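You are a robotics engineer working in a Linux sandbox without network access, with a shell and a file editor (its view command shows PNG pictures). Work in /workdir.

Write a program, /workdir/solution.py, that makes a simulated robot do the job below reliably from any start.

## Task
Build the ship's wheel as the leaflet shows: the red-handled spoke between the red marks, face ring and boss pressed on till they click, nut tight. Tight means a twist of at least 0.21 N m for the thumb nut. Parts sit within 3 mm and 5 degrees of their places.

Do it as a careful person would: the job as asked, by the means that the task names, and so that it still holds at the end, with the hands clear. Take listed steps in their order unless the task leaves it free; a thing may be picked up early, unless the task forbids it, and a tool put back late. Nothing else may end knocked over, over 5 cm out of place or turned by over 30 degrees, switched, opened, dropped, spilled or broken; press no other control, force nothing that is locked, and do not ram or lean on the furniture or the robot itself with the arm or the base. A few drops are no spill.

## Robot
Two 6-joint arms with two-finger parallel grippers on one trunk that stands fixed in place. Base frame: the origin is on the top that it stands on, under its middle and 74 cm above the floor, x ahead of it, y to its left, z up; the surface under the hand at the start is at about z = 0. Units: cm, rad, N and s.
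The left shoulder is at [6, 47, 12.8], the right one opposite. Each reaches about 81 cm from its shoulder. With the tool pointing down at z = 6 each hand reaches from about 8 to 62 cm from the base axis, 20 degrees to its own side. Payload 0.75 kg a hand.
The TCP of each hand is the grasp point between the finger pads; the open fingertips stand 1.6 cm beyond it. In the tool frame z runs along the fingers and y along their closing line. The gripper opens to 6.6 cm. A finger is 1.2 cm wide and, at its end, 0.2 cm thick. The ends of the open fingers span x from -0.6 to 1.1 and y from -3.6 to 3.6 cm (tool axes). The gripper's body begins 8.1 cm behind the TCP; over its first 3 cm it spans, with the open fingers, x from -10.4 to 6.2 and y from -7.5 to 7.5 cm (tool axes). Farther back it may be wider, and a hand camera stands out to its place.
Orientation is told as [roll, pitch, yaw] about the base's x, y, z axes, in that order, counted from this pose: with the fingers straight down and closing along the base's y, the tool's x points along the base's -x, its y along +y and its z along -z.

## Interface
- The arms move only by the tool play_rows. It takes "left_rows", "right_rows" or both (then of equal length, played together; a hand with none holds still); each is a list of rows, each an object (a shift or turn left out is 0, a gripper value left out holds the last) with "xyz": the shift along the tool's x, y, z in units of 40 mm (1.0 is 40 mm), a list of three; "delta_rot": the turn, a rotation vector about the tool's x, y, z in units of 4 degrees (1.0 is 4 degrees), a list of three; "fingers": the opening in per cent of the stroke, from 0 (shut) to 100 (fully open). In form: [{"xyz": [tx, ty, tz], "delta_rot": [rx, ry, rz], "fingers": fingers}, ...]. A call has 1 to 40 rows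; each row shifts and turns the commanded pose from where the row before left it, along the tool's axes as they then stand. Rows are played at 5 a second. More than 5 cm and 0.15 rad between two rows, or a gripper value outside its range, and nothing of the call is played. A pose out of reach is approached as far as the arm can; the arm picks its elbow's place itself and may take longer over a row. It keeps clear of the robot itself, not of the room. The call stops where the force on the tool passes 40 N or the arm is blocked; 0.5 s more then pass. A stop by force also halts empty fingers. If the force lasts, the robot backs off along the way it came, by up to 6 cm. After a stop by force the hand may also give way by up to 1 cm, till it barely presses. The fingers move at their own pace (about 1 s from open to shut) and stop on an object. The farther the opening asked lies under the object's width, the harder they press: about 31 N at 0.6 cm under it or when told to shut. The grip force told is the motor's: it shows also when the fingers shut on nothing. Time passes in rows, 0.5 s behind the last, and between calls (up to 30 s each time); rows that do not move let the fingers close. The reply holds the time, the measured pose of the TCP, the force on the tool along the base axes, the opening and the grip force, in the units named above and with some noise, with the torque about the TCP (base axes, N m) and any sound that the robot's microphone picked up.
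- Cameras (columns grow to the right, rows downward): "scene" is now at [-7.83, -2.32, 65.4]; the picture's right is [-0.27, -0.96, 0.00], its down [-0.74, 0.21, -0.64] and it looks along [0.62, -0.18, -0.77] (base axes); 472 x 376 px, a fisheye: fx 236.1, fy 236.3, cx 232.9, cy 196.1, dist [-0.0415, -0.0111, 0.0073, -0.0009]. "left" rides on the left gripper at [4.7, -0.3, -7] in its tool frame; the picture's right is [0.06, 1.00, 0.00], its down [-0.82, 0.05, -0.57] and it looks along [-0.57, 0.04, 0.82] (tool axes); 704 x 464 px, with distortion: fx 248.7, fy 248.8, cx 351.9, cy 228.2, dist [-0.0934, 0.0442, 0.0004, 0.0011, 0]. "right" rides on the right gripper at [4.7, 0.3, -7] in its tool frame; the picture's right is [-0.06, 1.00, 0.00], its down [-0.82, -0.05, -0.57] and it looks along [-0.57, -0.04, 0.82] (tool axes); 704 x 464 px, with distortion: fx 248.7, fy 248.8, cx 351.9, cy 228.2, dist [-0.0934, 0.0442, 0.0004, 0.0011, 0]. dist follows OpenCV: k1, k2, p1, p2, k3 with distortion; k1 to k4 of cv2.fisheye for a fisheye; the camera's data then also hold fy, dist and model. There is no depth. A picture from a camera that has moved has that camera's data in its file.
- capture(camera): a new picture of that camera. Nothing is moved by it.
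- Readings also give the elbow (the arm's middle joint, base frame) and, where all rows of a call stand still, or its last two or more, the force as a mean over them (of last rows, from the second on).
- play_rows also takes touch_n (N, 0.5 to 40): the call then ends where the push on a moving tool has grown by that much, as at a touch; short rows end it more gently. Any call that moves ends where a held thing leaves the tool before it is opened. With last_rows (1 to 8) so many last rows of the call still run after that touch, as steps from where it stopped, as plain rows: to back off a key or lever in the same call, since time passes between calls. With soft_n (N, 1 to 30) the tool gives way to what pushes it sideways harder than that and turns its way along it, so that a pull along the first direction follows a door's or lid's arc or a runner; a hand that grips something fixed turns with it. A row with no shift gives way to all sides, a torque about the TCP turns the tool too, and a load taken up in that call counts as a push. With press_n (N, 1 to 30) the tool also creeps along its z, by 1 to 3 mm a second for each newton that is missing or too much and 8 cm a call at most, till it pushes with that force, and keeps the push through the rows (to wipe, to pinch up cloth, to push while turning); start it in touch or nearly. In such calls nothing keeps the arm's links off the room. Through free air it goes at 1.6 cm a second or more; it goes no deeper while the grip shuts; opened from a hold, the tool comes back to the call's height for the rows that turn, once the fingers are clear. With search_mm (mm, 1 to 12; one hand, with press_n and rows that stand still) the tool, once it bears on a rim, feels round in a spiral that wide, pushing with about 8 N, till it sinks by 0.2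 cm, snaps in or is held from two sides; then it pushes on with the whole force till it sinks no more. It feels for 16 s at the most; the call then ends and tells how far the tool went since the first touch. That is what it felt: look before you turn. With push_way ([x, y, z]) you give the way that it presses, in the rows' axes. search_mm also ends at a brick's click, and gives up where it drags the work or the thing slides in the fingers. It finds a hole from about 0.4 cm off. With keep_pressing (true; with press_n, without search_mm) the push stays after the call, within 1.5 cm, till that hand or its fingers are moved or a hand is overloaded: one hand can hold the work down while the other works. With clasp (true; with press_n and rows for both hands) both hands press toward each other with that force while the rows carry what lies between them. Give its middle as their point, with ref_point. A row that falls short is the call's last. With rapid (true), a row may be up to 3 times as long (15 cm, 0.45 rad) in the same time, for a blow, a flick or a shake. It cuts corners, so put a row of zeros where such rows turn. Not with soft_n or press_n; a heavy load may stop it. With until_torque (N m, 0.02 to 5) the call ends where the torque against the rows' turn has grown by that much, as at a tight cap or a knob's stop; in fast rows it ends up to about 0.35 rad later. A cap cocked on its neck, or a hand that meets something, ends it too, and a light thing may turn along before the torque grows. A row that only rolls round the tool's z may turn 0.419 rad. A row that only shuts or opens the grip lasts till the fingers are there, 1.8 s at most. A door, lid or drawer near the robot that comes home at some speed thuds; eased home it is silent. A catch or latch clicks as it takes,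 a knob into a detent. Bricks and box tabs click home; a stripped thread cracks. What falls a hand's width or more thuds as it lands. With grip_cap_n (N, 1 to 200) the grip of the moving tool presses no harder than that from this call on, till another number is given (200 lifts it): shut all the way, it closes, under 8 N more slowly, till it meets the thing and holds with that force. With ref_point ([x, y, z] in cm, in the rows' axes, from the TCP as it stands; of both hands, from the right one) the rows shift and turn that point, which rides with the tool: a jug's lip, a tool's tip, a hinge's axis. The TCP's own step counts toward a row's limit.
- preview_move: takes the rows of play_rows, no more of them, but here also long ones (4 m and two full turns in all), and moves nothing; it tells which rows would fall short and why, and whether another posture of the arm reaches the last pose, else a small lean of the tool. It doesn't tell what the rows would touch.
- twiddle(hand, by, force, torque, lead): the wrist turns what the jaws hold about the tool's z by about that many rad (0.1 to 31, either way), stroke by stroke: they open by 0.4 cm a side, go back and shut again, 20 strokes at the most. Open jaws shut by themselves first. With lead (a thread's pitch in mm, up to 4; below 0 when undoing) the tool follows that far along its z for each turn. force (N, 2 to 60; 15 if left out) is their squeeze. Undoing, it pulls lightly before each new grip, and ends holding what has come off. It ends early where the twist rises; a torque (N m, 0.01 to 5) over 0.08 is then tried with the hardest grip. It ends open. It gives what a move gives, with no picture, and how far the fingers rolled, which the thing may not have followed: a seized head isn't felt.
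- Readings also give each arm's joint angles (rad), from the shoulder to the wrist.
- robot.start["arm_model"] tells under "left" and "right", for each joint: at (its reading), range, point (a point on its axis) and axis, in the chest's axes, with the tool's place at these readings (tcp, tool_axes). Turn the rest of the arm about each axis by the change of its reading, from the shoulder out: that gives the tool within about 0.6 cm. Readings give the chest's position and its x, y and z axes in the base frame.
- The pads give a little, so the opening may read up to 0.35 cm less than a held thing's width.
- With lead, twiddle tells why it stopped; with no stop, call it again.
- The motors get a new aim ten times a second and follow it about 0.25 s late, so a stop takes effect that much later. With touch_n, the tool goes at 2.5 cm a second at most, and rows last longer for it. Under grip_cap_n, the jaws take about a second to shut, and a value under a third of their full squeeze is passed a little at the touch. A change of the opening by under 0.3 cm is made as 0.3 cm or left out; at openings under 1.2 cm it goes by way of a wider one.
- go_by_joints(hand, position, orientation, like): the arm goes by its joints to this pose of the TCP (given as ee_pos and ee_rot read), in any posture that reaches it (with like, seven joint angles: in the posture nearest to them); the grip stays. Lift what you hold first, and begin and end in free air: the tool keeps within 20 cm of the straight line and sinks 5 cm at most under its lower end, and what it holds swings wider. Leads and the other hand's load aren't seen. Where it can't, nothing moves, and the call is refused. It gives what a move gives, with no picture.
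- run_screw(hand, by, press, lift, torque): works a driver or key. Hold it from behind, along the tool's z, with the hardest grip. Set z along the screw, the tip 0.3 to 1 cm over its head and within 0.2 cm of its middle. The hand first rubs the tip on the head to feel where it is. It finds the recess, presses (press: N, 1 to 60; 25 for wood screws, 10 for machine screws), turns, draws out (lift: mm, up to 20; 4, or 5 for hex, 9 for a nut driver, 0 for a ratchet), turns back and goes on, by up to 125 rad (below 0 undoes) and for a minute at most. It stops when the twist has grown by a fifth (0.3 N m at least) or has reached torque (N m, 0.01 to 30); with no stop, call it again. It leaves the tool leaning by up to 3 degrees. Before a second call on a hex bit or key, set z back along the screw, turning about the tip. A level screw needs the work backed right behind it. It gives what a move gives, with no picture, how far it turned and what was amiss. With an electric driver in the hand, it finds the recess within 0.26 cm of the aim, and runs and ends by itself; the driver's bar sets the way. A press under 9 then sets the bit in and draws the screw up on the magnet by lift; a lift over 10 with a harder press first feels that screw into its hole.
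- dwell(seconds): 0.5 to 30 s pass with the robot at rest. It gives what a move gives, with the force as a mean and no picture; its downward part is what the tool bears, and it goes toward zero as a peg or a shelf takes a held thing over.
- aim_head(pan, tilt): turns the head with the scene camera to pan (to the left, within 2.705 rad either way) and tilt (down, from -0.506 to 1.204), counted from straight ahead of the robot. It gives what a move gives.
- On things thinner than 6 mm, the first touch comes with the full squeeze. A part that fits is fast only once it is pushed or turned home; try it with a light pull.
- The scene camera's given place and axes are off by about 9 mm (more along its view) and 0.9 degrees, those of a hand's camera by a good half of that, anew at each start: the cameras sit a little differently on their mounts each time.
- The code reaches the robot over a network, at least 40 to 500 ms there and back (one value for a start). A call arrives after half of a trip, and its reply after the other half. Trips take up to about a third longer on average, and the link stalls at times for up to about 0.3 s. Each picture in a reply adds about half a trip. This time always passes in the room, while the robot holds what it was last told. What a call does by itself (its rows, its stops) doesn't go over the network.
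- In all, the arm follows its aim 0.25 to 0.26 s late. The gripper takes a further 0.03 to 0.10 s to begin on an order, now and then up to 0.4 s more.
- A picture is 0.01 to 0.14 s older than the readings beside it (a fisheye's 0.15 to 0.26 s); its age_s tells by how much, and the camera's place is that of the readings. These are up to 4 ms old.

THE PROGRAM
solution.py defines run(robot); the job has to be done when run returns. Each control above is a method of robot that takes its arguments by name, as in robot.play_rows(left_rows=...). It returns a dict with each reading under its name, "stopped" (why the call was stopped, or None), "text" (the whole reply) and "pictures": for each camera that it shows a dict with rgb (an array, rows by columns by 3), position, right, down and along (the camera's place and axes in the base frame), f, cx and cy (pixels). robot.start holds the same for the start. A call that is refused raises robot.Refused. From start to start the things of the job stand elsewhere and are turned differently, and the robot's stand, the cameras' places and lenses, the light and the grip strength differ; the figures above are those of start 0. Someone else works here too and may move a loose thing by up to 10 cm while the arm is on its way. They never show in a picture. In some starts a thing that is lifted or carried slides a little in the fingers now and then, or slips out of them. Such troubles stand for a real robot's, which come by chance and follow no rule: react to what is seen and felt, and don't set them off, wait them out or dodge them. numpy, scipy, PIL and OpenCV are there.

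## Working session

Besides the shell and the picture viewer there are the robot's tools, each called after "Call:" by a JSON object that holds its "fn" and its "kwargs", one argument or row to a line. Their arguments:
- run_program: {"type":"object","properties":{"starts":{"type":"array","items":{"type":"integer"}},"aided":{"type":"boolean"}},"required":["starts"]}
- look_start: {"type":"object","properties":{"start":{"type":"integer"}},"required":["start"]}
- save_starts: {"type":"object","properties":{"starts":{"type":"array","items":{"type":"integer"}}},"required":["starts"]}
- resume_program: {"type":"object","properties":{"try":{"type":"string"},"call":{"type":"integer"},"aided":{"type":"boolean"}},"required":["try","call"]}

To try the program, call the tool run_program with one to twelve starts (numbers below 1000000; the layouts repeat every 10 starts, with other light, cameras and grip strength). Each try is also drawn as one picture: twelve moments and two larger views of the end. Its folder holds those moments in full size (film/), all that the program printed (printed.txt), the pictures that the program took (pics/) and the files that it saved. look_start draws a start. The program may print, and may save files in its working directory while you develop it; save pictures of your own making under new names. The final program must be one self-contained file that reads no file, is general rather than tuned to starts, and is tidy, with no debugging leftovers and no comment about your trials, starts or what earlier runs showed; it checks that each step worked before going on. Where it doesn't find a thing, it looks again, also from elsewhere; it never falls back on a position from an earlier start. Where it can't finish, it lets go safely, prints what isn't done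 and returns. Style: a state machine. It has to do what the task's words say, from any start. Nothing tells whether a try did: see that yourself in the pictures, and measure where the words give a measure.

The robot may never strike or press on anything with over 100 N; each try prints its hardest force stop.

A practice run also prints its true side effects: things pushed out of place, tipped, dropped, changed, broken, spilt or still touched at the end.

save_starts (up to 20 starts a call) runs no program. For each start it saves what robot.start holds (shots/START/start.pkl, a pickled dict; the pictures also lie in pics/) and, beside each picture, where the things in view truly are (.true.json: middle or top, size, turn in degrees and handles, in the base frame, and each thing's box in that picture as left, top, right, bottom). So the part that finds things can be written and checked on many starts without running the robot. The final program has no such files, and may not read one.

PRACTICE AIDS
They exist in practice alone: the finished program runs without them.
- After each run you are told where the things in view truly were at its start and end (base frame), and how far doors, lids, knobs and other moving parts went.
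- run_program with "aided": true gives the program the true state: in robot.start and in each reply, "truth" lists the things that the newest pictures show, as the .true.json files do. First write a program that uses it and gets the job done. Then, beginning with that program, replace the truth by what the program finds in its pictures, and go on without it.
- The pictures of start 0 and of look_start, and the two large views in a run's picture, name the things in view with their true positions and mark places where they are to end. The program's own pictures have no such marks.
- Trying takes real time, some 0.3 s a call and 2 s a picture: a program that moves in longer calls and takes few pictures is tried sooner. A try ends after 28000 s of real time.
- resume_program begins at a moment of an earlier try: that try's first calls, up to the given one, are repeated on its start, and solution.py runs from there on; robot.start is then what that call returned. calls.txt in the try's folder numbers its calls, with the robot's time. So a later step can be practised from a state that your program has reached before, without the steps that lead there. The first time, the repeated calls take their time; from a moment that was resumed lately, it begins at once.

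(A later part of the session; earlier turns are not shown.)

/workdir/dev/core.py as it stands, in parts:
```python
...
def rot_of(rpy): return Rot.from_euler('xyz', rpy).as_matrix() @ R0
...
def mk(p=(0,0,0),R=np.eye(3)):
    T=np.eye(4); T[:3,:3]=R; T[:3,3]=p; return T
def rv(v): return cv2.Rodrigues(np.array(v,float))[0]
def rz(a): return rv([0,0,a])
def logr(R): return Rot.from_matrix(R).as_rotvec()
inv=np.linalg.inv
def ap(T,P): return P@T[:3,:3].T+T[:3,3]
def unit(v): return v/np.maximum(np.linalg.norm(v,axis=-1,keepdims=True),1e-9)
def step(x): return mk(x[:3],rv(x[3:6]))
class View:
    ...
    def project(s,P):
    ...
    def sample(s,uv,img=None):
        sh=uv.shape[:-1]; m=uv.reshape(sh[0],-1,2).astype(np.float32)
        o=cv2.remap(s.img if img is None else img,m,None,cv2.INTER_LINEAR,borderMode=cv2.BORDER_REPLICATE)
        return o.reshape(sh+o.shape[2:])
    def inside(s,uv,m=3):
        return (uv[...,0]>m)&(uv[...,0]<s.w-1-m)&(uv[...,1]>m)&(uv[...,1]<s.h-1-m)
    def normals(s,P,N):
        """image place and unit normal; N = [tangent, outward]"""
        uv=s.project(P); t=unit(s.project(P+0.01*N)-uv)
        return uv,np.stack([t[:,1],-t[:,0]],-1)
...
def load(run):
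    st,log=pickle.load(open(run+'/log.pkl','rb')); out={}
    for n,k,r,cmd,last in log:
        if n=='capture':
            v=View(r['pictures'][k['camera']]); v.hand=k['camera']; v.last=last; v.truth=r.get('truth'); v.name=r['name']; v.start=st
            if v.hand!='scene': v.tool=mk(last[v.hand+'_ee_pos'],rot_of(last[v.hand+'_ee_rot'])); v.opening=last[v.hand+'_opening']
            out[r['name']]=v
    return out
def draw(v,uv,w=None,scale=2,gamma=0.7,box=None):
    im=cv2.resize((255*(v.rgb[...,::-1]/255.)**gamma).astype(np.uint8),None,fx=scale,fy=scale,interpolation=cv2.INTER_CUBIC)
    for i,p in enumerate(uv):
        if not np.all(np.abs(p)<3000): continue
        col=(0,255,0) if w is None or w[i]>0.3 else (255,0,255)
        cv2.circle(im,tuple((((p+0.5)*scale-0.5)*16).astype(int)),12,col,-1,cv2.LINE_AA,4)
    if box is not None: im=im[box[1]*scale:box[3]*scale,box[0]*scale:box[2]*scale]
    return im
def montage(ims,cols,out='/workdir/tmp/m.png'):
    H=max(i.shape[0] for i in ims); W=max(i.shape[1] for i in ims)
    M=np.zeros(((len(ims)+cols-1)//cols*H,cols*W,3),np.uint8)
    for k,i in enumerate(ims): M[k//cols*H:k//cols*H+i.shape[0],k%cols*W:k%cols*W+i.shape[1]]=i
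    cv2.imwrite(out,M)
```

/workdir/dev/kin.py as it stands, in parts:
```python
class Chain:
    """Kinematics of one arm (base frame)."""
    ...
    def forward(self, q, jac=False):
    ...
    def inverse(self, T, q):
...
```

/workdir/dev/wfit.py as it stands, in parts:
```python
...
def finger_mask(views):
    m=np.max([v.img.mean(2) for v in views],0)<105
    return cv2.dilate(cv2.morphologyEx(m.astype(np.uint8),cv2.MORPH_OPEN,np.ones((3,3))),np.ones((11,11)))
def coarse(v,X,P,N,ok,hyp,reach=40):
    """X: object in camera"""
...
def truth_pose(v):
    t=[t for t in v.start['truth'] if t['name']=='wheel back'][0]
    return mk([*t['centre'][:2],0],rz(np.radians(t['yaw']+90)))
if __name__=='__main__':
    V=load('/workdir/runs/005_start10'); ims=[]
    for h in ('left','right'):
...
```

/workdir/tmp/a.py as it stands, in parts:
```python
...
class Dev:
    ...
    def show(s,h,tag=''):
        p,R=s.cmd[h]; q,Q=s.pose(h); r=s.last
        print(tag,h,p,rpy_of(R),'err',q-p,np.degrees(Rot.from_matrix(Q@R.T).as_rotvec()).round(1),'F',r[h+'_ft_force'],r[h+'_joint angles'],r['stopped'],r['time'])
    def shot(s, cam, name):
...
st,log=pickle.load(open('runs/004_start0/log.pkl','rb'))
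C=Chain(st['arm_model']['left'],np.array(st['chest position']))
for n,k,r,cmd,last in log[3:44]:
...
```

View /workdir/tmp/m.png

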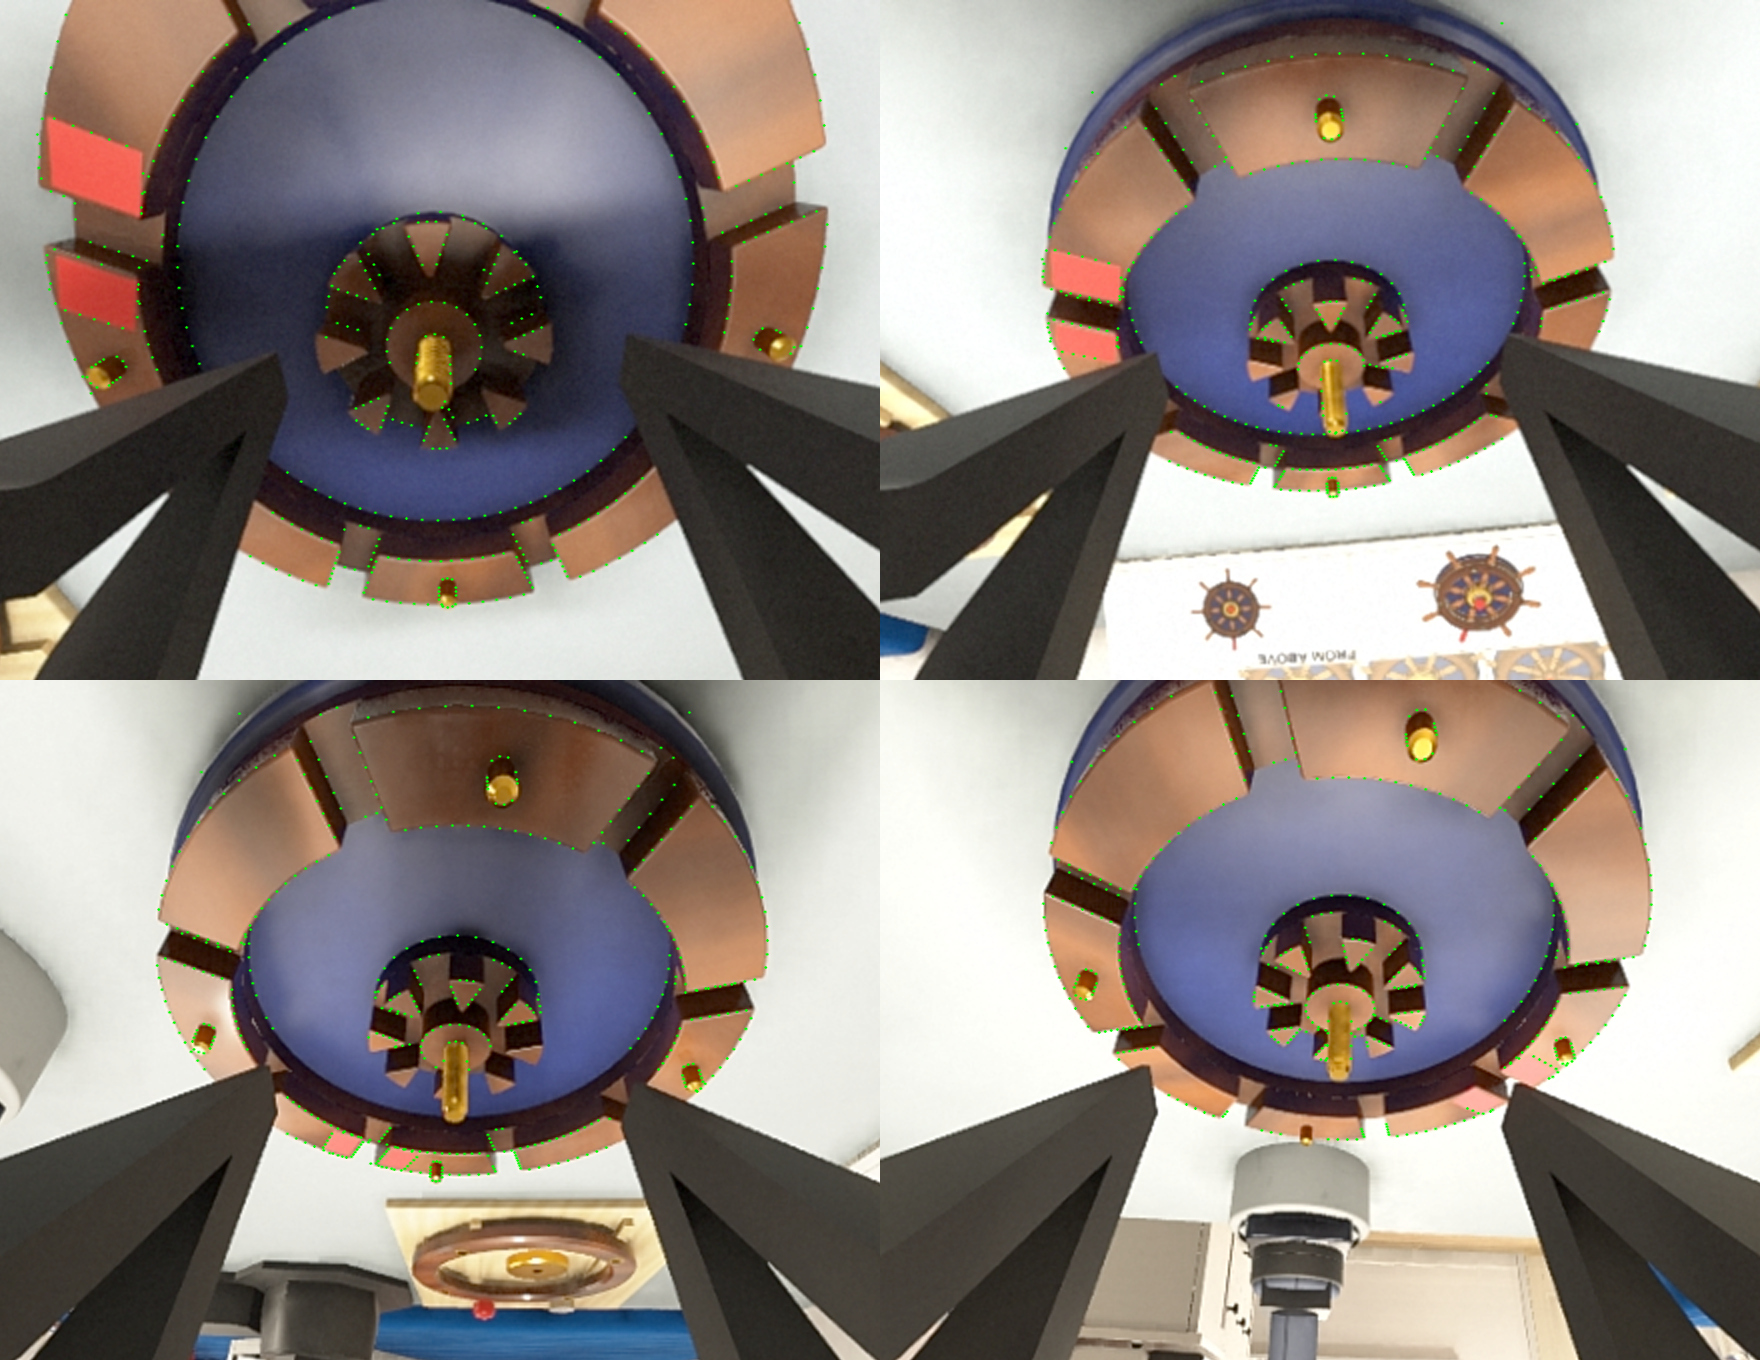

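```bash
cd /workdir/dev; cat > models.py <<'E'
from core import *
def seg(a,b,n):
    t=(np.arange(n)+1.0)/(n+1); a=np.array(a,float); b=np.array(b,float)
    return np.c_[a+t[:,None]*(b-a),np.tile(unit(b-a),(n,1))]
def arc(R,z,a0,a1,n,c=(0,0)):
    t=a0+(a1-a0)*(np.arange(n)+0.5)/n; sg=np.sign(a1-a0)
    return np.c_[c[0]+R*np.cos(t),c[1]+R*np.sin(t),np.full(n,z),-np.sin(t)*sg,np.cos(t)*sg,0*t]
def turned(E,a): return np.c_[E[:,:3]@rz(a).T,E[:,3:]@rz(a).T]
Q=np.pi/4
class Wheel:
    Ro,Ri,zt,zf,w,Rh,Rp,zb,Rpin,rpin,zpin,rs,zs=9.0,6.97,3.6,2.45,0.6,2.81,1.125,1.6,8.0,0.27,4.41,0.37,6.2
    def __init__(g):
        E=[]
        for R in (g.Ro,g.Ri):
            d=np.arcsin((g.w+0.15)/R); E+=[arc(R,g.zt,d,Q-d,12),arc(R,g.zf,-0.04,0.04,2)]
        E+=[arc(g.Ri,g.zb,0,Q,10),arc(g.Rh,g.zb,0,Q,4),arc(g.Rh,g.zt,Q/2-.1,Q/2+.1,3),arc(g.Rh,g.zf,-.15,.15,3),arc(g.Rp,g.zt+.05,0,Q,3)]
        for s in (g.w,-g.w):
            E+=[seg((g.Ri,s,g.zt),(g.Ro,s,g.zt),7),seg((g.Ri,s,g.zf),(g.Ro,s,g.zf),4),seg((1.6,s,g.zt),(g.Rh-.1,s,g.zt),4)]
        g.E=np.vstack([turned(np.vstack(E),k*Q) for k in range(8)])
        x,y=np.meshgrid(*[np.arange(-500,501)*0.02]*2,indexing='ij')
        r=np.hypot(x,y); a=np.arctan2(y,x); lat=np.abs(r*np.sin((a+Q/2)%Q-Q/2)); e=0.03
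        h=np.where(((r>g.Ri+e)&(r<g.Ro-e))|(r<g.Rh-e),np.where((lat<g.w+e)&(r>g.Rp-e),g.zf,g.zt),0)
        b=(a+Q/2)%(2*Q)-Q
        h=np.where(np.hypot(r*np.cos(b)-g.Rpin,r*np.sin(b))<g.rpin-e,g.zpin-.1,h)
        g.H=np.where(r<g.rs-e,g.zs-.1,h).astype(np.float32)
        g.pins=[g.Rpin*np.array([np.cos(Q/2+k*2*Q),np.sin(Q/2+k*2*Q)]) for k in range(4)]
    def edges(g,eye):
        E=[g.E]
        for c,r,z0,z1 in [(c,g.rpin,g.zt,g.zpin) for c in g.pins]+[(np.zeros(2),g.rs,g.zt+.05,g.zs)]:
            d=eye[:2]-c; a=np.arctan2(d[1],d[0]); b=np.arccos(min(1,r/np.linalg.norm(d)))
            for s in (1,-1):
                x=c+r*np.array([np.cos(a+s*b),np.sin(a+s*b)]); E.append(seg((*x,z0),(*x,z1),4))
            E.append(arc(r,z0,a-.9,a+.9,3,c))
        E=np.vstack(E); P=E[:,:3]; d=eye-P; d=d/d[:,2:]; t=np.linspace(0.15,2,24)**1.0; t=np.r_[t,np.linspace(2.2,4.5,12)]
        S=P[:,None]+t[None,:,None]*d[:,None]; i=np.clip(S[...,:2]/0.02+500.5,0,1000).astype(int)
        return E[~(g.H[i[...,0],i[...,1]]>S[...,2]).any(1)]
def jac(v,X,P,n):
    C=ap(X,P); uv=v.project(C)
    G=np.stack([((v.project(C+e*1e-3)-uv)*n).sum(1)/1e-3 for e in np.eye(3)],1)@X[:3,:3]
    return uv,np.c_[G,np.cross(P,G)]
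def refine(v,X,model,reaches=(8,6,4,3,2,2),full=False):
    for reach in reaches:
        E=model.edges(inv(X)[:3,3]); P=E[:,:3]
        uv,n=v.normals(ap(X,P),E[:,3:6]@X[:3,:3].T)
        ok=v.inside(uv)&(v.sample(uv,v.mask)==0); P,uv,n=P[ok],uv[ok],n[ok]
        off,st=v.edges(uv,n,reach); t=uv+off[:,None]*n; w0=np.minimum(st/0.08,1)*(st>0.02)
        for it in range(4):
            uv,J=jac(v,X,P,n); r=((uv-t)*n).sum(1)
            w=w0/(1+(r/(reach*0.3))**2)**2
            X=X@step(-np.linalg.solve(J.T@(J*w[:,None])+1e-3*np.eye(6),J.T@(w*r)))
    if full: return X,P,t,n,w,J,r
    return X,np.mean((np.abs(r)<0.7)&(w0>0))
E
cat > kerr.py <<'E'
from models import *
import wfit,sys
exec(open('kin.py').read().split('def mk')[0])
W=Wheel(); out={}
for run in sys.argv[1:]:
  V=load('/workdir/runs/'+run)
  for h in ('left','right'):
    vs=[v for n,v in V.items() if n.startswith('w_'+h)]; m=wfit.finger_mask(vs); D=[]; A=np.zeros((5,5)); b=np.zeros(5)
    for v in vs:
        v.mask=m; X=inv(v.T)@wfit.truth_pose(v); E=W.edges(inv(X)[:3,3])
        X=wfit.coarse(v,X,E[:,:3],E[:,3:],E[:,2]==W.zt,[mk([0,0,z],rz(a)) for z in (-1,0,1) for a in np.radians([-6,-3,0,3,6])])
        X,q=refine(v,X,W); D.append(dict(n=v.name,X=X,q=q,tool=v.tool,T=v.T,j=v.last[h+'_joint angles'],W=wfit.truth_pose(v),F=v.last[h+'_ft_force'],M=v.last[h+'_moment']))
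        X,P,t,n,w,Jx,r=refine(v,X,W,(2,),True); f0,c0,k0=v.f,v.c,v.k; Jp=[]; r0=((v.project(ap(X,P))-t)*n).sum(1)
        for d in np.eye(5)*1e-3:
            v.f=f0+d[0]; v.c=c0+d[1:3]; v.k=k0+np.r_[d[3:5],0,0,0]; Jp.append((((v.project(ap(X,P))-t)*n).sum(1)-r0)/1e-3)
        Jp=np.array(Jp).T; Jp-=Jx@np.linalg.solve(Jx.T@(Jx*w[:,None]),Jx.T@(Jp*w[:,None])); A+=Jp.T@(Jp*w[:,None]); b+=Jp.T@(w*r0)
    print(run,h,np.array([d['q'] for d in D]).round(2),'intr',-np.linalg.solve(A,b))
    out[run,h]=(D,v.start['arm_model'][h],v.start['chest position'])
pickle.dump(out,open('/workdir/tmp/kerr.pkl','wb'))
E
cat > kerr2.py <<'E'
from models import *
from scipy.optimize import least_squares
exec(open('kin.py').read().split('def mk')[0])
for (run,h),(D,am,ch) in pickle.load(open('/workdir/tmp/kerr.pkl','rb')).items():
    C=Chain(am,np.array(ch)); D=[d for d in D if d['q']>0.6]
    for d in D: d['qq']=C.inverse(d['tool'],np.array(d['j'])[C.LIVE]); d['M']=inv(d['tool'])@d['T']
    M=D[0]['M']
    def res(x):
        o=[]
        for d in D:
            Tt=C.forward(d['qq']+x[:6]); Wt=d['W']@step(np.r_[x[12:15],0,0,x[15]]); X=d['X'].copy()
            Tm=Wt@inv(X); Tm[:3,3]=Wt[:3,3]+(Tm[:3,3]-Wt[:3,3]-[0,0,3.6])*(1+x[16])+[0,0,3.6]
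            Tm=Tm@inv(M@step(x[6:12]))
            o.append(np.r_[Tm[:3,3]-Tt[:3,3],np.degrees(logr(Tm[:3,:3]@Tt[:3,:3].T))])
        return np.array(o)
    f=lambda x: np.r_[(res(x)/[.1,.1,.1,.3,.3,.3]).ravel(),x[:6]/0.1,x[6:9]/0.4,x[9:12]/0.01,x[12:15]/0.05,x[15]/0.005,x[16]/0.02]
    x=least_squares(f,np.zeros(17)).x
    print(run,h,'dq deg',np.degrees(x[:6]),'mount',x[6:9],np.degrees(x[9:12]),x[12:]); print(' rms',res(x).std(0))
    if run.endswith('10') and h=='left':
        for d,r0,r in zip(D,res(x*0),res(x)): print(d['n'][-2:],d['qq'].round(2),r0.round(2),r.round(2))
E
export OMP_NUM_THREADS=1 OPENBLAS_NUM_THREADS=1; time python3 kerr.py 005_start10 005_start8; python3 kerr2.py
```

```text
005_start10 left [0.8  0.88 0.35 0.9  0.93 0.9  0.81 0.91 0.83 0.94 0.92 0.84 0.9  0.85 0.92 0.85 0.87] intr [-2.102 -0.304 -1.352  0.    -0.002]
005_start10 right [0.78 0.86 0.85 0.83 0.84 0.89 0.9  0.78 0.86 0.79 0.89 0.32 0.78 0.88 0.77 0.88 0.82 0.43] intr [-1.399 -0.272 -0.893 -0.    -0.001]
005_start8 left [0.85 0.85 0.86 0.85 0.83 0.4  0.84 0.34 0.82 0.86 0.83 0.86 0.84 0.83 0.81 0.87] intr [-1.921 -0.239 -0.978  0.001 -0.002]
005_start8 right [0.84 0.33 0.83 0.82 0.24 0.82 0.84 0.85 0.81 0.9  0.77 0.35 0.77 0.83] intr [-1.262 -0.169 -0.576 -0.001 -0.001]
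005_start10 left dq deg [-0.164 -0.252 -0.184 -0.088  0.672 -1.912] mount [-0.193 -0.598  0.421] [-0.436  0.336  0.301] [-0.017 -0.016  0.003 -0.     0.054]
 rms [0.06  0.048 0.044 0.179 0.197 0.071]
0a [1.11 0.69 0.78 0.27 1.82 1.16] [-0.22  0.12 -1.36 -0.01 -0.14 -2.03] [ 0.05  0.04 -0.07 -0.1   0.25 -0.03]
0b [1.25 0.61 1.19 0.01 1.41 1.25] [ 0.13  0.05 -0.89  0.8  -0.46 -1.78] [-0.02 -0.01 -0.01  0.13 -0.15  0.05]
1b [ 1.27  0.56  1.2  -0.    1.39  0.47] [ 0.05 -0.01 -0.91  0.36 -0.52 -1.84] [-0.02 -0.05  0.06  0.09  0.08 -0.04]
2b [ 1.26  0.57  1.19  0.    1.4  -0.33] [-0.07  0.09 -0.92 -0.12 -0.58 -1.79] [-0.05 -0.02  0.05  0.07 -0.14  0.  ]
2c [ 1.14  0.15  1.84  0.27  0.81 -0.62] [-0.16 -0.62 -1.08 -0.33 -1.15 -1.52] [-0.05 -0.   -0.04 -0.03 -0.04  0.1 ]
3a [ 1.4   0.75  0.66 -0.26  1.9  -1.06] [ 0.42  0.55 -1.26  0.1   0.69 -1.62] [ 0.17 -0.    0.01  0.08  0.29  0.02]
3b [ 1.28  0.61  1.19 -0.01  1.4  -1.12] [ 0.03  0.23 -0.84 -0.59  0.31 -1.8 ] [ 0.03 -0.02  0.03 -0.19  0.23 -0.02]
4a [ 1.43  0.51  1.16 -0.29  1.5  -1.65] [ 0.53  0.4  -1.1   0.04  0.16 -1.56] [ 0.06  0.04  0.1  -0.27 -0.28  0.06]
4b [ 1.28  0.55  1.21 -0.01  1.39 -1.82] [ 0.01  0.26 -1.   -0.19  0.59 -1.74] [-0.07 -0.03 -0.01  0.04  0.18  0.04]
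4c [ 1.02  0.81  0.74  0.39  1.82 -2.02] [-0.78  0.29 -1.02 -0.89  0.66 -1.56] [-0.1  -0.03 -0.07  0.19  0.25  0.06]
5a [ 1.36  0.31  1.44 -0.18  1.2  -2.47] [ 0.46  0.16 -1.29  0.33 -0.09 -1.89] [-0.    0.08 -0.02 -0.25 -0.35 -0.17]
5b [ 1.27  0.54  1.24 -0.01  1.37 -2.61] [ 0.2   0.24 -0.95  0.34  0.83 -1.74] [ 0.01 -0.05  0.02  0.15  0.19  0.03]
6a [1.21 0.27 1.49 0.11 1.14 2.78] [ 0.21 -0.06 -1.32  0.31 -0.07 -1.93] [-0.01  0.08 -0.02 -0.32 -0.05 -0.02]
6b [1.26 0.53 1.25 0.01 1.36 2.86] [ 0.25  0.11 -0.98  0.81  0.48 -1.72] [ 0.01 -0.09 -0.01  0.17 -0.01  0.07]
7a [1.11 0.44 1.25 0.28 1.39 1.88] [-0.12 -0.07 -1.29  0.26 -0.13 -2.17] [-0.03  0.04 -0.04 -0.13  0.14 -0.13]
7b [1.25 0.54 1.23 0.01 1.38 2.05] [ 0.28  0.03 -0.97  1.14 -0.11 -1.86] [ 0.04 -0.07  0.01  0.29 -0.18 -0.06]
005_start10 right dq deg [ 0.079 -1.546  1.555  2.325 -2.72   3.533] mount [-0.261  0.205  0.705] [-0.293  0.139  0.192] [ 0.056  0.016 -0.003  0.003  0.01 ]
 rms [0.076 0.146 0.297 0.79  0.428 0.136]
005_start8 left dq deg [ 1.353  1.108 -0.801 -4.241  0.563  2.863] mount [-0.579  0.622 -0.312] [ 0.113 -0.398 -0.194] [ 0.042  0.064 -0.023 -0.006  0.054]
 rms [0.04  0.063 0.075 0.232 0.146 0.107]
005_start8 right dq deg [ 0.146 -0.664  1.024  0.846 -1.755 -1.985] mount [-0.202  0.651  0.548] [-0.234 -0.001  0.014] [ 0.044  0.008  0.011 -0.001  0.036]
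 rms [0.052 0.046 0.037 0.128 0.18  0.088]
real	0m42.198s
user	0m34.495s
sys	0m7.562s
```

```bash
cd /workdir/runs/005_start10; python3 -c "
import sys; sys.path.insert(0,'/workdir/dev')
from core import *
V=load('.')
ims=[]
for n in ('f_right_100','f_right_50','f_right_15','f_left_0'):
    v=V[n]; M=inv(v.T)@v.tool; o=v.opening/2
    P=np.array([[x,s*o,z] for x in(-.6,.6) for s in (1,-1) for z in (0,1.6)])
    im=draw(v,v.project(ap(M,P)),scale=2,gamma=0.5,box=(120,140,580,464)); ims.append(im)
montage(ims,2)"
```

```text
(no output)
```

View /workdir/tmp/m.png

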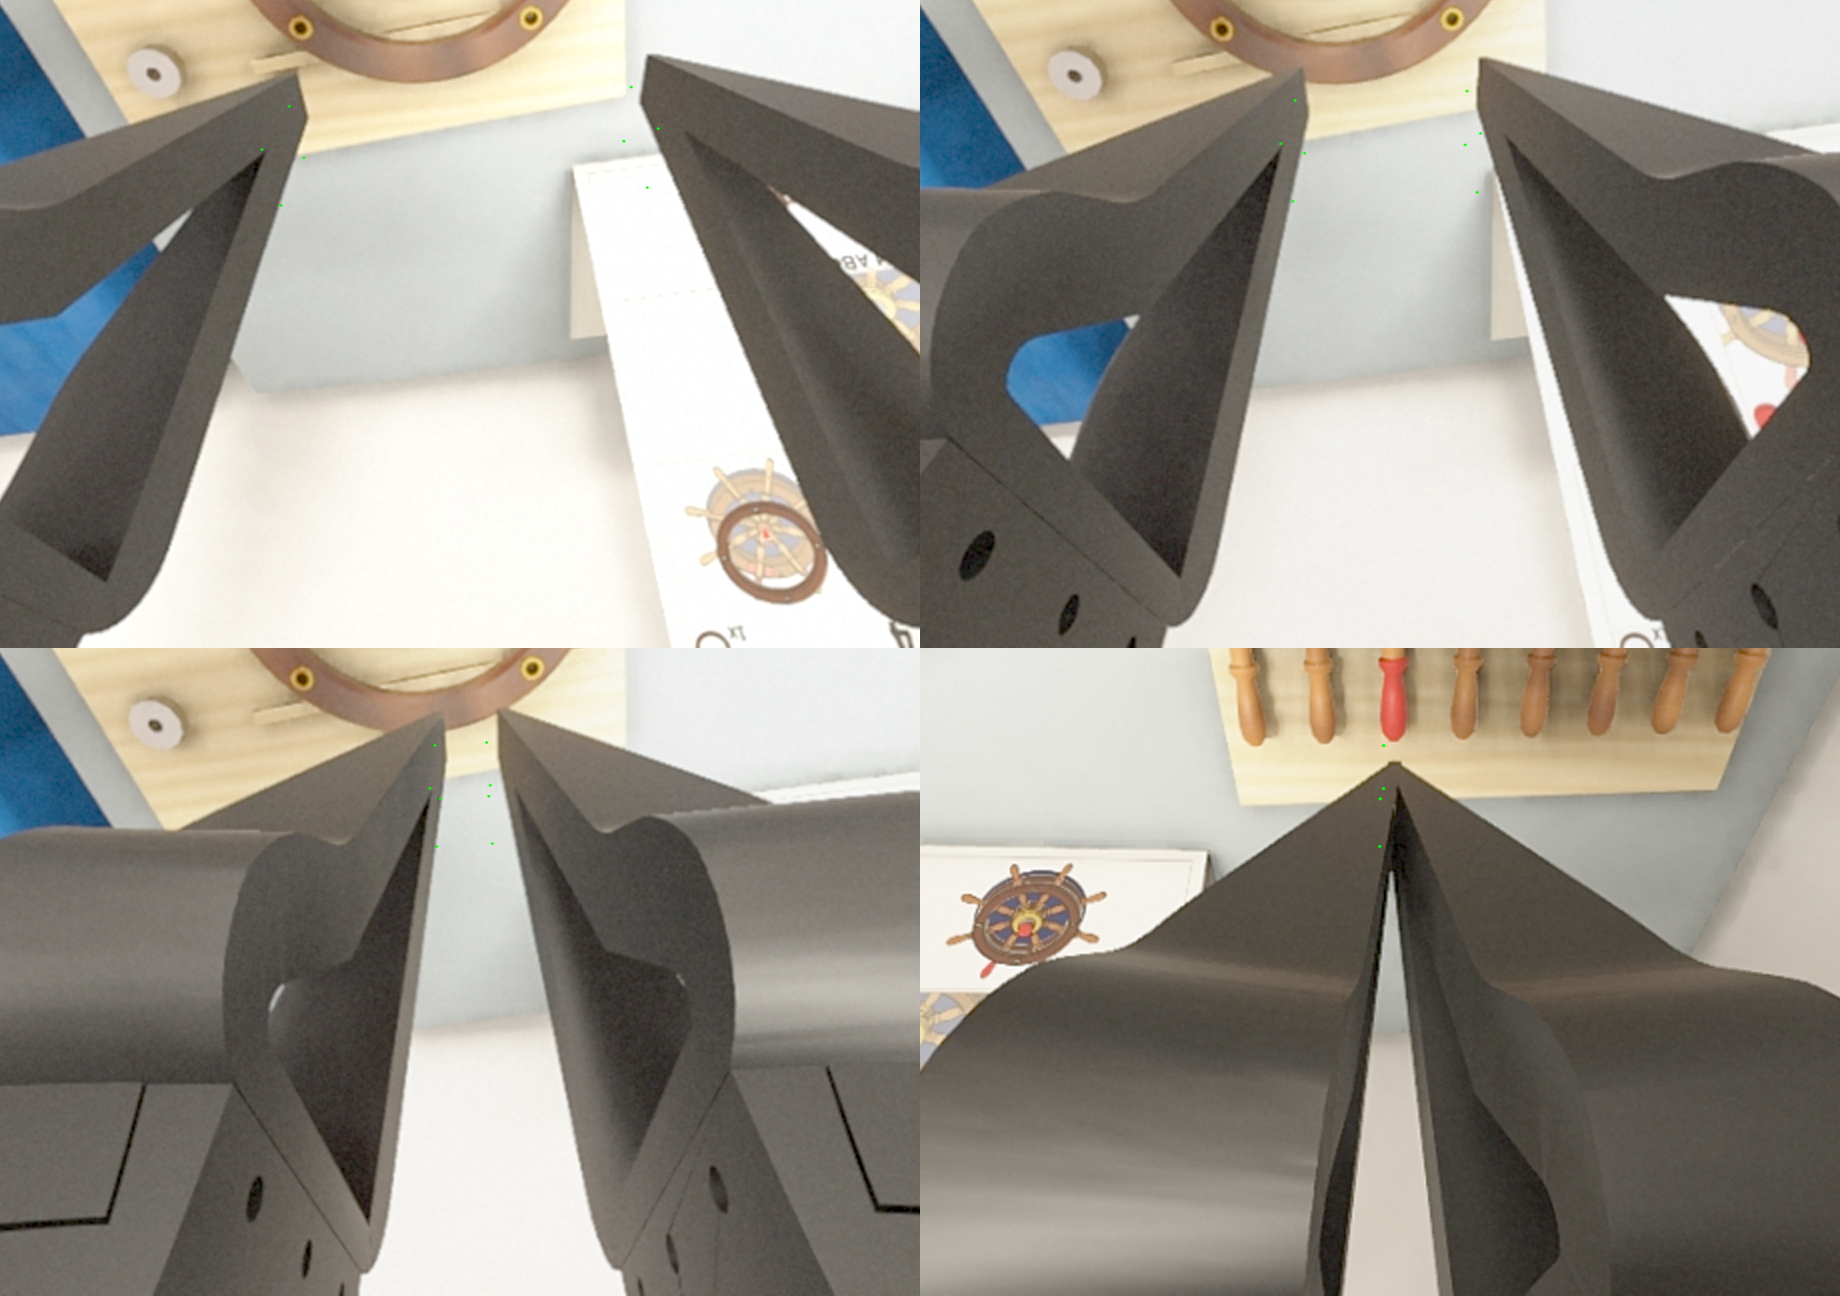

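```bash
cd /workdir/dev; sed -i 's/=9.0,6.97,3.6,2.45,0.6,2.81,1.125,1.6,8.0,0.27,4.41,0.37,6.2/=9.4,7.28,3.5,2.3,0.63,2.93,1.175,1.4,8.35,0.28,4.35,0.385,6.2/' models.py
sed -i 's/\[0,0,3.6\]/[0,0,3.5]/g; s/d\[.q.\]>0.6/d["q"]>0.6/' kerr2.py
python3 - <<'E'
s=open('kerr2.py').read()
s=s.replace("x=least_squares(f,np.zeros(17)).x","x=least_squares(f,np.zeros(17),loss='cauchy',f_scale=2).x").replace("run.endswith('10') and h=='left'","run.endswith('10') and h=='right'").replace("r0.round(2),r.round(2)","r.round(2)")
open('kerr2.py','w').write(s)
E
cat > ffit.py <<'E'
from models import *
from scipy.optimize import least_squares
cams=[]
for i in range(20):
    s=pickle.load(open(f'/workdir/shots/{i}/start.pkl','rb'))
    for h in ('left','right'):
        v=View(s['pictures'][h]); v.opening=s[h+'_opening']; v.tool=mk(s[h+'_ee_pos'],rot_of(s[h+'_ee_rot']))
        c=dict(n=(i,h),M=inv(v.tool)@v.T,vs=[v],x=np.zeros(6))
        if i in (8,10):
            V=load(f'/workdir/runs/005_start{i}'); c['vs']=[V[f'f_{h}_{f}'] for f in (100,75,50,30,15)]
        cams.append(c)
for h in ('left','right'):
    Ms=[c['M'] for c in cams if c['n'][1]==h]; print(h,np.mean(Ms,0).round(4),np.std(Ms,0).max())
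def finger(p,o):
    xa,xb,ya,t,za,xc,yc,xd,yd=p; E=[]
    for s in (1,-1):
        A=(xa,s*(o+ya),za); B=(xb,s*(o+ya),za); A2=(xa,s*(o+ya+t),za)
        for a,b,n in ((A,B,6),(B,(xc,s*(o+yc),-5.),24),((xd,s*(o+yd),-1.5),A2,20)):
            E.append(seg(a,b,n) if s>0 else seg(b,a,n))
    return np.vstack(E)
p=np.array([.6,-.6,0,.2,1.6,-.7,0.1,1.5,1.6])
def tool_in_cam(c,x=None): 
    x=c['x'] if x is None else x
    M=c['M'].copy(); M[:3,3]+=x[:3]; M[:3,:3]=rv(x[3:])@M[:3,:3]; return inv(M)
def score(v,X,E):
    uv,n=v.normals(ap(X,E[:,:3]),E[:,3:]@X[:3,:3].T)
    if not hasattr(v,'L'): v.L=cv2.GaussianBlur(np.clip(v.img.max(2),50,120),(0,0),2)
    return (v.sample(uv+3*n,v.L)-v.sample(uv-3*n,v.L)).mean()
c=[c for c in cams if c['n']==(10,'right')][0]; c['x'][:3]=[-.26,.2,.7]
ims=[draw(v,v.project(ap(tool_in_cam(c),finger(p,v.opening/2)[:,:3])),scale=1) for v in c['vs'][:4:3]]
print(score(c['vs'][0],tool_in_cam(c),finger(p,3.3)))
montage(ims,2)
E
export OMP_NUM_THREADS=1 OPENBLAS_NUM_THREADS=1; python3 kerr.py 005_start10 005_start8; python3 kerr2.py; python3 ffit.py
```

```text
005_start10 left [0.79 0.88 0.88 0.9  0.93 0.89 0.81 0.91 0.85 0.94 0.92 0.84 0.9  0.86 0.92 0.86 0.89] intr [-1.697 -0.299 -0.957  0.    -0.001]
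005_start10 right [0.79 0.85 0.86 0.84 0.83 0.89 0.91 0.79 0.84 0.81 0.87 0.94 0.79 0.89 0.78 0.88 0.82 0.92] intr [-1.156 -0.322 -0.591 -0.    -0.001]
005_start8 left [0.86 0.82 0.83 0.84 0.83 0.82 0.84 0.9  0.83 0.85 0.85 0.54 0.84 0.84 0.81 0.87] intr [-1.374 -0.198 -0.609 -0.    -0.001]
005_start8 right [0.85 0.82 0.83 0.82 0.29 0.46 0.85 0.85 0.78 0.9  0.78 0.83 0.78 0.83] intr [-1.143 -0.177 -0.315 -0.001 -0.001]
005_start10 left dq deg [-0.161 -0.22  -0.199 -0.111  0.669 -1.911] mount [-0.203 -0.612  0.398] [-0.458  0.344  0.308] [-0.016 -0.014  0.005 -0.001  0.015]
 rms [0.053 0.05  0.05  0.155 0.172 0.074]
005_start10 right dq deg [ 0.154 -1.024  1.023  2.286 -2.523  3.742] mount [-0.242  0.421  0.147] [-0.196  0.071  0.137] [-0.054 -0.005 -0.001  0.001  0.003]
 rms [0.068 0.151 0.32  0.774 0.362 0.109]
0a [1.1  0.6  0.94 0.27 1.75 1.13] [ 0.09 -0.08 -0.16 -0.06  0.57 -0.01]
0b [1.24 0.54 1.29 0.01 1.36 1.24] [-0.02 -0.09  0.04  0.17 -0.03  0.06]
0c [ 1.55  0.44  1.43 -0.45  1.33  1.66] [-0.03  0.04  0.16  0.23 -0.42 -0.1 ]
1a [1.19 0.96 0.3  0.13 2.18 0.46] [ 0.14  0.32  1.28  3.27 -1.07 -0.2 ]
1b [1.25 0.55 1.3  0.   1.36 0.45] [-0.16 -0.48 -0.37 -0.7   0.23  0.1 ]
2b [ 1.25  0.55  1.29 -0.    1.36 -0.34] [-0.01 -0.08  0.05  0.17  0.04  0.09]
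2c [ 1.12  0.1   1.91  0.28  0.79 -0.64] [0.03 0.05 0.08 0.24 0.01 0.08]
3a [ 1.4   0.64  0.87 -0.26  1.8  -1.04] [-0.07 -0.04 -0.09 -0.24 -0.21 -0.12]
3b [ 1.27  0.54  1.3  -0.01  1.35 -1.13] [-0.   -0.06  0.02  0.17  0.08 -0.03]
4a [ 1.42  0.44  1.26 -0.29  1.46 -1.64] [ 0.    0.01  0.1  -0.06 -0.51  0.09]
4b [ 1.27  0.48  1.32 -0.01  1.34 -1.83] [-0.04 -0.   -0.11  0.    0.36 -0.05]
4c [ 1.    0.72  0.9   0.38  1.76 -2.07] [-0.07 -0.15 -0.14  0.22  0.24  0.03]
5a [ 1.35  0.25  1.53 -0.18  1.17 -2.47] [ 0.08  0.12  0.06 -0.05 -0.03 -0.21]
5b [ 1.26  0.47  1.35 -0.    1.33 -2.63] [-0.05  0.04 -0.03  0.05  0.1   0.05]
6a [1.2  0.21 1.57 0.11 1.12 2.76] [ 0.03  0.07  0.05 -0.    0.01  0.24]
6b [1.25 0.47 1.35 0.   1.33 2.85] [-0.04  0.02 -0.01  0.1  -0.01  0.04]
7a [1.09 0.38 1.34 0.29 1.38 1.85] [ 0.09 -0.07 -0.03  0.23  0.38 -0.05]
7b [1.24 0.48 1.33 0.01 1.35 2.04] [-0.02 -0.01  0.01  0.02 -0.09  0.  ]
005_start8 left dq deg [ 1.366  1.063 -0.739 -4.242  0.478  2.645] mount [-0.601  0.615 -0.358] [ 0.088 -0.345 -0.179] [ 0.035  0.062 -0.021 -0.01   0.018]
 rms [0.025 0.062 0.068 0.21  0.147 0.118]
005_start8 right dq deg [ 0.169 -0.462  0.681  0.796 -1.589 -2.042] mount [-0.207  0.675  0.446] [-0.274  0.011  0.02 ] [0.087 0.005 0.012 0.    0.004]
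 rms [0.049 0.045 0.025 0.135 0.179 0.066]
left [[ 0.06  -0.817 -0.574  4.742]
 [ 0.998  0.049  0.035 -0.293]
 [-0.    -0.575  0.818 -7.019]
 [ 0.     0.     0.     1.   ]] 0.08426369979675023
right [[-0.06  -0.817 -0.574  4.746]
 [ 0.998 -0.049 -0.034  0.285]
 [-0.    -0.575  0.818 -7.035]
 [ 0.     0.     0.     1.   ]] 0.05914329684128194
-4.250419
```

View /workdir/tmp/m.png

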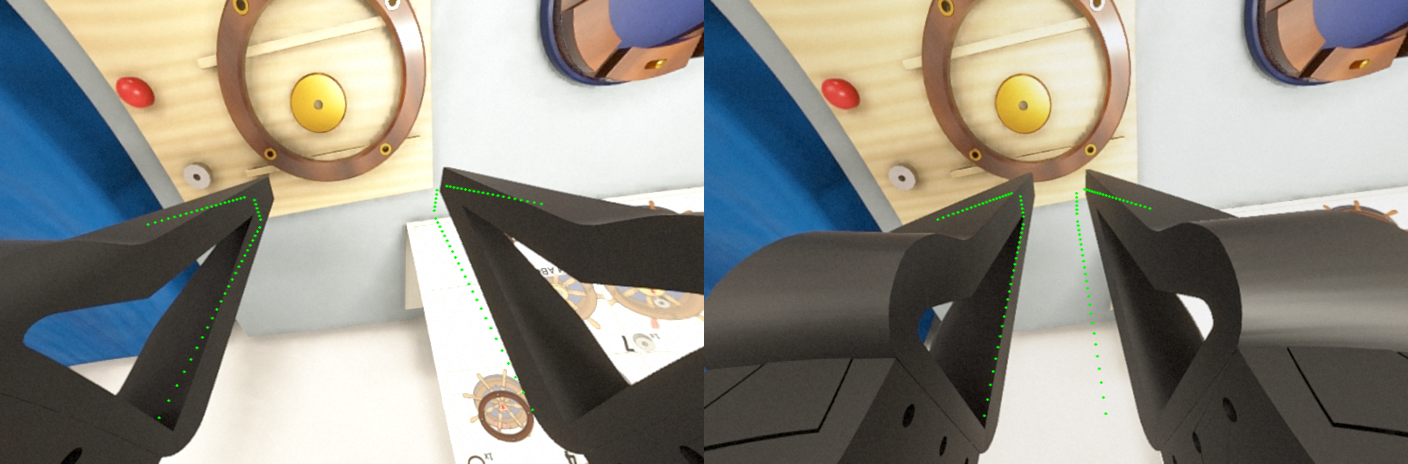

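```bash
cd /workdir/dev; cat > ../tmp/a.py <<'E'
import sys; sys.path.insert(0,'/workdir/dev')
from models import *
for i in range(12):
    s=pickle.load(open(f'/workdir/shots/{i}/start.pkl','rb'))
    o=[]
    for h in ('left','right'):
        v=View(s['pictures'][h]); M=inv(mk(s[h+'_ee_pos'],rot_of(s[h+'_ee_rot'])))@v.T; o+=[M[:3,3],M[:3,2],v.f[0],v.c]
    print(i,*o)
V=load('/workdir/runs/005_start10')
for n,v in list(V.items())[:8]: print(n,(inv(v.tool)@v.T)[:3,3],(inv(v.tool)@v.T)[:3,2])
E
python3 ../tmp/a.py
```

```text
0 [ 4.689 -0.229 -7.03 ] [-0.574  0.037  0.818] 248.7 [351.9 228.2] [ 4.679  0.274 -7.019] [-0.574 -0.035  0.818] 248.7 [351.9 228.2]
1 [ 4.7   -0.399 -7.028] [-0.575  0.035  0.818] 248.7 [351.9 228.2] [ 4.784  0.213 -7.04 ] [-0.576 -0.034  0.817] 248.7 [351.9 228.2]
2 [ 4.616 -0.308 -7.026] [-0.573  0.035  0.819] 248.7 [351.9 228.2] [ 4.66   0.229 -7.07 ] [-0.573 -0.035  0.819] 248.7 [351.9 228.2]
3 [ 4.732 -0.409 -7.002] [-0.575  0.035  0.817] 248.7 [351.9 228.2] [ 4.798  0.245 -7.039] [-0.575 -0.035  0.818] 248.7 [351.9 228.2]
4 [ 4.773 -0.377 -7.011] [-0.576  0.033  0.817] 248.7 [351.9 228.2] [ 4.789  0.232 -7.05 ] [-0.576 -0.035  0.817] 248.7 [351.9 228.2]
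5 [ 4.702 -0.369 -7.012] [-0.574  0.036  0.818] 248.7 [351.9 228.2] [ 4.765  0.257 -7.049] [-0.574 -0.033  0.818] 248.7 [351.9 228.2]
6 [ 4.789 -0.157 -7.018] [-0.574  0.033  0.818] 248.7 [351.9 228.2] [ 4.734  0.346 -7.061] [-0.574 -0.035  0.818] 248.7 [351.9 228.2]
7 [ 4.854 -0.346 -7.029] [-0.574  0.035  0.818] 248.7 [351.9 228.2] [ 4.799  0.296 -7.02 ] [-0.573 -0.033  0.819] 248.7 [351.9 228.2]
8 [ 4.789 -0.222 -7.01 ] [-0.574  0.034  0.818] 248.7 [351.9 228.2] [ 4.822  0.361 -6.99 ] [-0.574 -0.035  0.818] 248.7 [351.9 228.2]
9 [ 4.829 -0.187 -7.018] [-0.575  0.035  0.817] 248.7 [351.9 228.2] [ 4.714  0.36  -7.049] [-0.574 -0.033  0.818] 248.7 [351.9 228.2]
10 [ 4.809 -0.246 -7.009] [-0.574  0.035  0.818] 248.7 [351.9 228.2] [ 4.759  0.334 -7.019] [-0.574 -0.035  0.818] 248.7 [351.9 228.2]
11 [ 4.59  -0.233 -7.007] [-0.572  0.033  0.819] 248.7 [351.9 228.2] [ 4.63   0.246 -7.06 ] [-0.572 -0.033  0.819] 248.7 [351.9 228.2]
w_right_0a [ 4.742  0.453 -7.006] [-0.573 -0.038  0.819]
w_right_0b [ 4.714  0.287 -7.036] [-0.575 -0.033  0.817]
w_right_0c [ 4.751  0.363 -7.066] [-0.58  -0.035  0.814]
w_right_1a [ 4.777  0.327 -7.321] [-0.585 -0.027  0.811]
w_right_1b [ 4.794  0.288 -6.877] [-0.57  -0.037  0.821]
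w_right_2b [ 4.689  0.3   -7.032] [-0.574 -0.034  0.818]
w_right_2c [ 4.748  0.312 -6.981] [-0.575 -0.037  0.817]
w_right_3a [ 4.688  0.234 -7.074] [-0.574 -0.035  0.818]
```

```bash
cd /workdir/dev; cat >> core.py <<'E'
def nominal_mount(h):
    s,c=np.sin(0.6127),np.cos(0.6127)
    return mk(R=rz(-0.0602 if h=='left' else 0.0602))@mk([4.75,0,-7.027],np.array([[0,-c,-s],[1,0,0],[0,-s,c]]))
E
python3 - <<'E'
s=open('kerr2.py').read()
s=s.replace("for d in D: d['qq']=","for d in D: d['tool']=d['T']@inv(nominal_mount(h)); d['qq']=").replace("M@step(x[6:12])","mk(M[:3,3]+x[6:9],rv(x[9:12])@M[:3,:3])").replace("run.endswith('10') and h=='right'","0").replace('if d["q"]>0.6','if d["q"]>0.6 and d["n"] not in ("w_right_1a","w_right_1b")')
open('kerr2.py','w').write(s)
E
python3 kerr2.py; python3 -c "
from core import *
print(nominal_mount('left'))"
```

```text
005_start10 left dq deg [-0.234 -0.089 -0.455 -0.088  0.801 -1.868] mount [ 0.312 -0.21   0.655] [-0.477 -0.365  0.049] [-0.018 -0.017  0.002 -0.     0.018]
 rms [0.057 0.041 0.047 0.14  0.104 0.054]
005_start10 right dq deg [ 0.029 -0.351 -0.056  2.345 -2.136  3.871] mount [-0.348 -0.127 -0.312] [-0.003 -0.078  0.053] [-0.445 -0.003 -0.003  0.001  0.016]
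 rms [0.046 0.033 0.041 0.108 0.156 0.111]
005_start8 left dq deg [ 1.328  1.265 -0.966 -4.257  0.523  2.548] mount [-0.224 -0.508 -0.743] [0.391 0.055 0.04 ] [ 0.037  0.078 -0.019 -0.012  0.022]
 rms [0.028 0.071 0.075 0.189 0.155 0.094]
005_start8 right dq deg [ 0.128 -0.387  0.595  0.803 -1.58  -2.052] mount [-0.809 -0.156 -0.042] [-0.006 -0.274 -0.001] [ 0.16   0.006  0.011 -0.     0.004]
 rms [0.056 0.045 0.028 0.11  0.176 0.073]
[[ 0.06  -0.817 -0.574  4.741]
 [ 0.998  0.049  0.035 -0.286]
 [ 0.    -0.575  0.818 -7.027]
 [ 0.     0.     0.     1.   ]]
```

```bash
cd /workdir/dev; python3 - <<'E'
s=open('ffit.py').read().split("c=[c for c in cams")[0].replace("M=inv(v.tool)@v.T","M=nominal_mount(h)").replace("    Ms=[","    pass#[")
s+='''
HE={(10,'left'):[.312,-.21,.655,-.477,-.365,.049],(10,'right'):[-.348,-.127,-.312,0,-.078,.053],(8,'left'):[-.224,-.508,-.743,.391,.055,.04],(8,'right'):[-.809,-.156,-.042,0,-.274,0]}
he=[c for c in cams if c['n'] in HE]
for c in he: c['x']=np.array(HE[c['n']])*np.r_[1,1,1,[np.pi/180]*3]; c['x0']=c['x'].copy()
def fit(cs,p,reaches,fixp=False):
  for reach in reaches:
    obs=[]
    for c in cs:
        for v in c['vs']:
            X=tool_in_cam(c); E=finger(p,v.opening/2); uv,n=v.normals(ap(X,E[:,:3]),E[:,3:]@X[:3,:3].T)
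            off,st=v.edges(uv,n,reach,np.ones((len(uv),3))*SG); obs.append((c,v,uv+off[:,None]*n,n,np.minimum(st/0.15,1)*v.inside(uv)))
    N=len(cs)*6+len(p); idx={id(c):len(p)+6*i for i,c in enumerate(cs)}
    for it in range(3):
        A=np.zeros((N,N)); b=np.zeros(N); A[:len(p),:len(p)]=np.eye(len(p))*(1e9 if fixp else 1); A[4,4]+=1e9
        for c,v,t,n,w0 in obs:
            f=lambda p,x:((v.project(ap(tool_in_cam(c,x),finger(p,v.opening/2)[:,:3]))-t)*n).sum(1)
            r=f(p,c['x']); J=np.zeros((len(r),N)); k=idx[id(c)]
            if not fixp: J[:,:len(p)]=np.array([(f(p+e*1e-4,c['x'])-r)/1e-4 for e in np.eye(len(p))]).T
            J[:,k:k+6]=np.array([(f(p,c['x']+e*1e-5)-r)/1e-5 for e in np.eye(6)]).T
            w=w0/(1+(r/(reach*.3))**2)**2; A+=J.T@(J*w[:,None]); b+=J.T@(w*r); c['q']=np.mean(np.abs(r)<.7)
        for c in cs:
            k=idx[id(c)]; sg=np.array([.05,.05,.2,.003,.003,.003]) if 'x0' in c else np.array([.5,.5,.5,.007,.007,.007])
            A[k:k+6,k:k+6]+=np.diag(1/sg**2); b[k:k+6]+=(c['x']-c.get('x0',0))/sg**2
        d=-np.linalg.solve(A,b); p=p+d[:len(p)]
        for c in cs: c['x']=c['x']+d[idx[id(c)]:idx[id(c)]+6]
  return p
v=he[0]['vs'][0]; SG=np.sign(score(v,tool_in_cam(he[0]),finger(p,3.3))); print(SG)
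p=fit(he,p,(20,15,10,6,4,3,2)); print(p,[(c['q'],c['x']-c['x0']) for c in he])
for c in cams:
    if c in [] or 'x0' in c: continue
    v=c['vs'][0]; E=finger(p,3.3)[::2]; g=np.arange(-1.2,1.21,0.15)
    c['x']=max((np.array([x,y,z,0,0,0]) for x in g for y in g for z in g[::2]),key=lambda x:SG*score(v,tool_in_cam(c,x),E))
    fit([c],p,(6,4),True)
p=fit(cams,p,(4,3,2)); print(p,[(c['q'],c['x']-c['x0']) for c in he])
X=np.array([c['x'] for c in cams]); print(X.mean(0),X.std(0),np.abs(X).max(0),[c['q'].round(2) for c in cams])
montage([draw(v,v.project(ap(tool_in_cam(c),finger(p,v.opening/2)[:,:3])),scale=2,box=(150,140,560,400)) for c in he[:2] for v in c['vs'][:4:3]],2)
'''
open('ffit.py','w').write(s)
E
export OMP_NUM_THREADS=1 OPENBLAS_NUM_THREADS=1; time python3 ffit.py | sed 's/np.float64//g'
```

```text
-1.0
[ 0.821 -0.169 -0.005  0.182  1.6   -2.569  0.668  1.434  1.561] [((1.0), array([-0.058, -0.006,  0.29 , -0.003, -0.   ,  0.006])), ((0.95), array([ 0.097, -0.027, -0.059,  0.   ,  0.   , -0.001])), ((1.0), array([-0.032, -0.014,  0.097, -0.003,  0.001,  0.003])), ((1.0), array([-0.008, -0.038,  0.173,  0.002, -0.   , -0.005]))]
[ 0.811 -0.169 -0.005  0.197  1.6   -2.57   0.666  1.433  1.551] [((1.0), array([-0.061, -0.005,  0.288, -0.003, -0.   ,  0.006])), ((0.95), array([ 0.094, -0.027, -0.061,  0.   ,  0.   , -0.001])), ((1.0), array([-0.037, -0.014,  0.093, -0.003,  0.001,  0.003])), ((1.0), array([-0.011, -0.038,  0.171,  0.002, -0.   , -0.005]))]
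[ 0.009 -0.011 -0.072 -0.001 -0.     0.   ] [0.488 0.308 0.497 0.005 0.003 0.005] [1.256 0.767 0.93  0.014 0.01  0.015] [(1.0), (0.99), (0.98), (1.0), (1.0), (0.99), (1.0), (1.0), (1.0), (0.99), (1.0), (1.0), (0.84), (0.95), (1.0), (0.94), (1.0), (0.95), (0.96), (1.0), (1.0), (1.0), (0.99), (1.0), (0.97), (1.0), (0.99), (0.99), (1.0), (1.0), (1.0), (0.95), (0.91), (0.88), (1.0), (0.97), (1.0), (0.55), (1.0), (1.0)]
real	0m33.456s
user	0m29.795s
sys	0m3.644s
```

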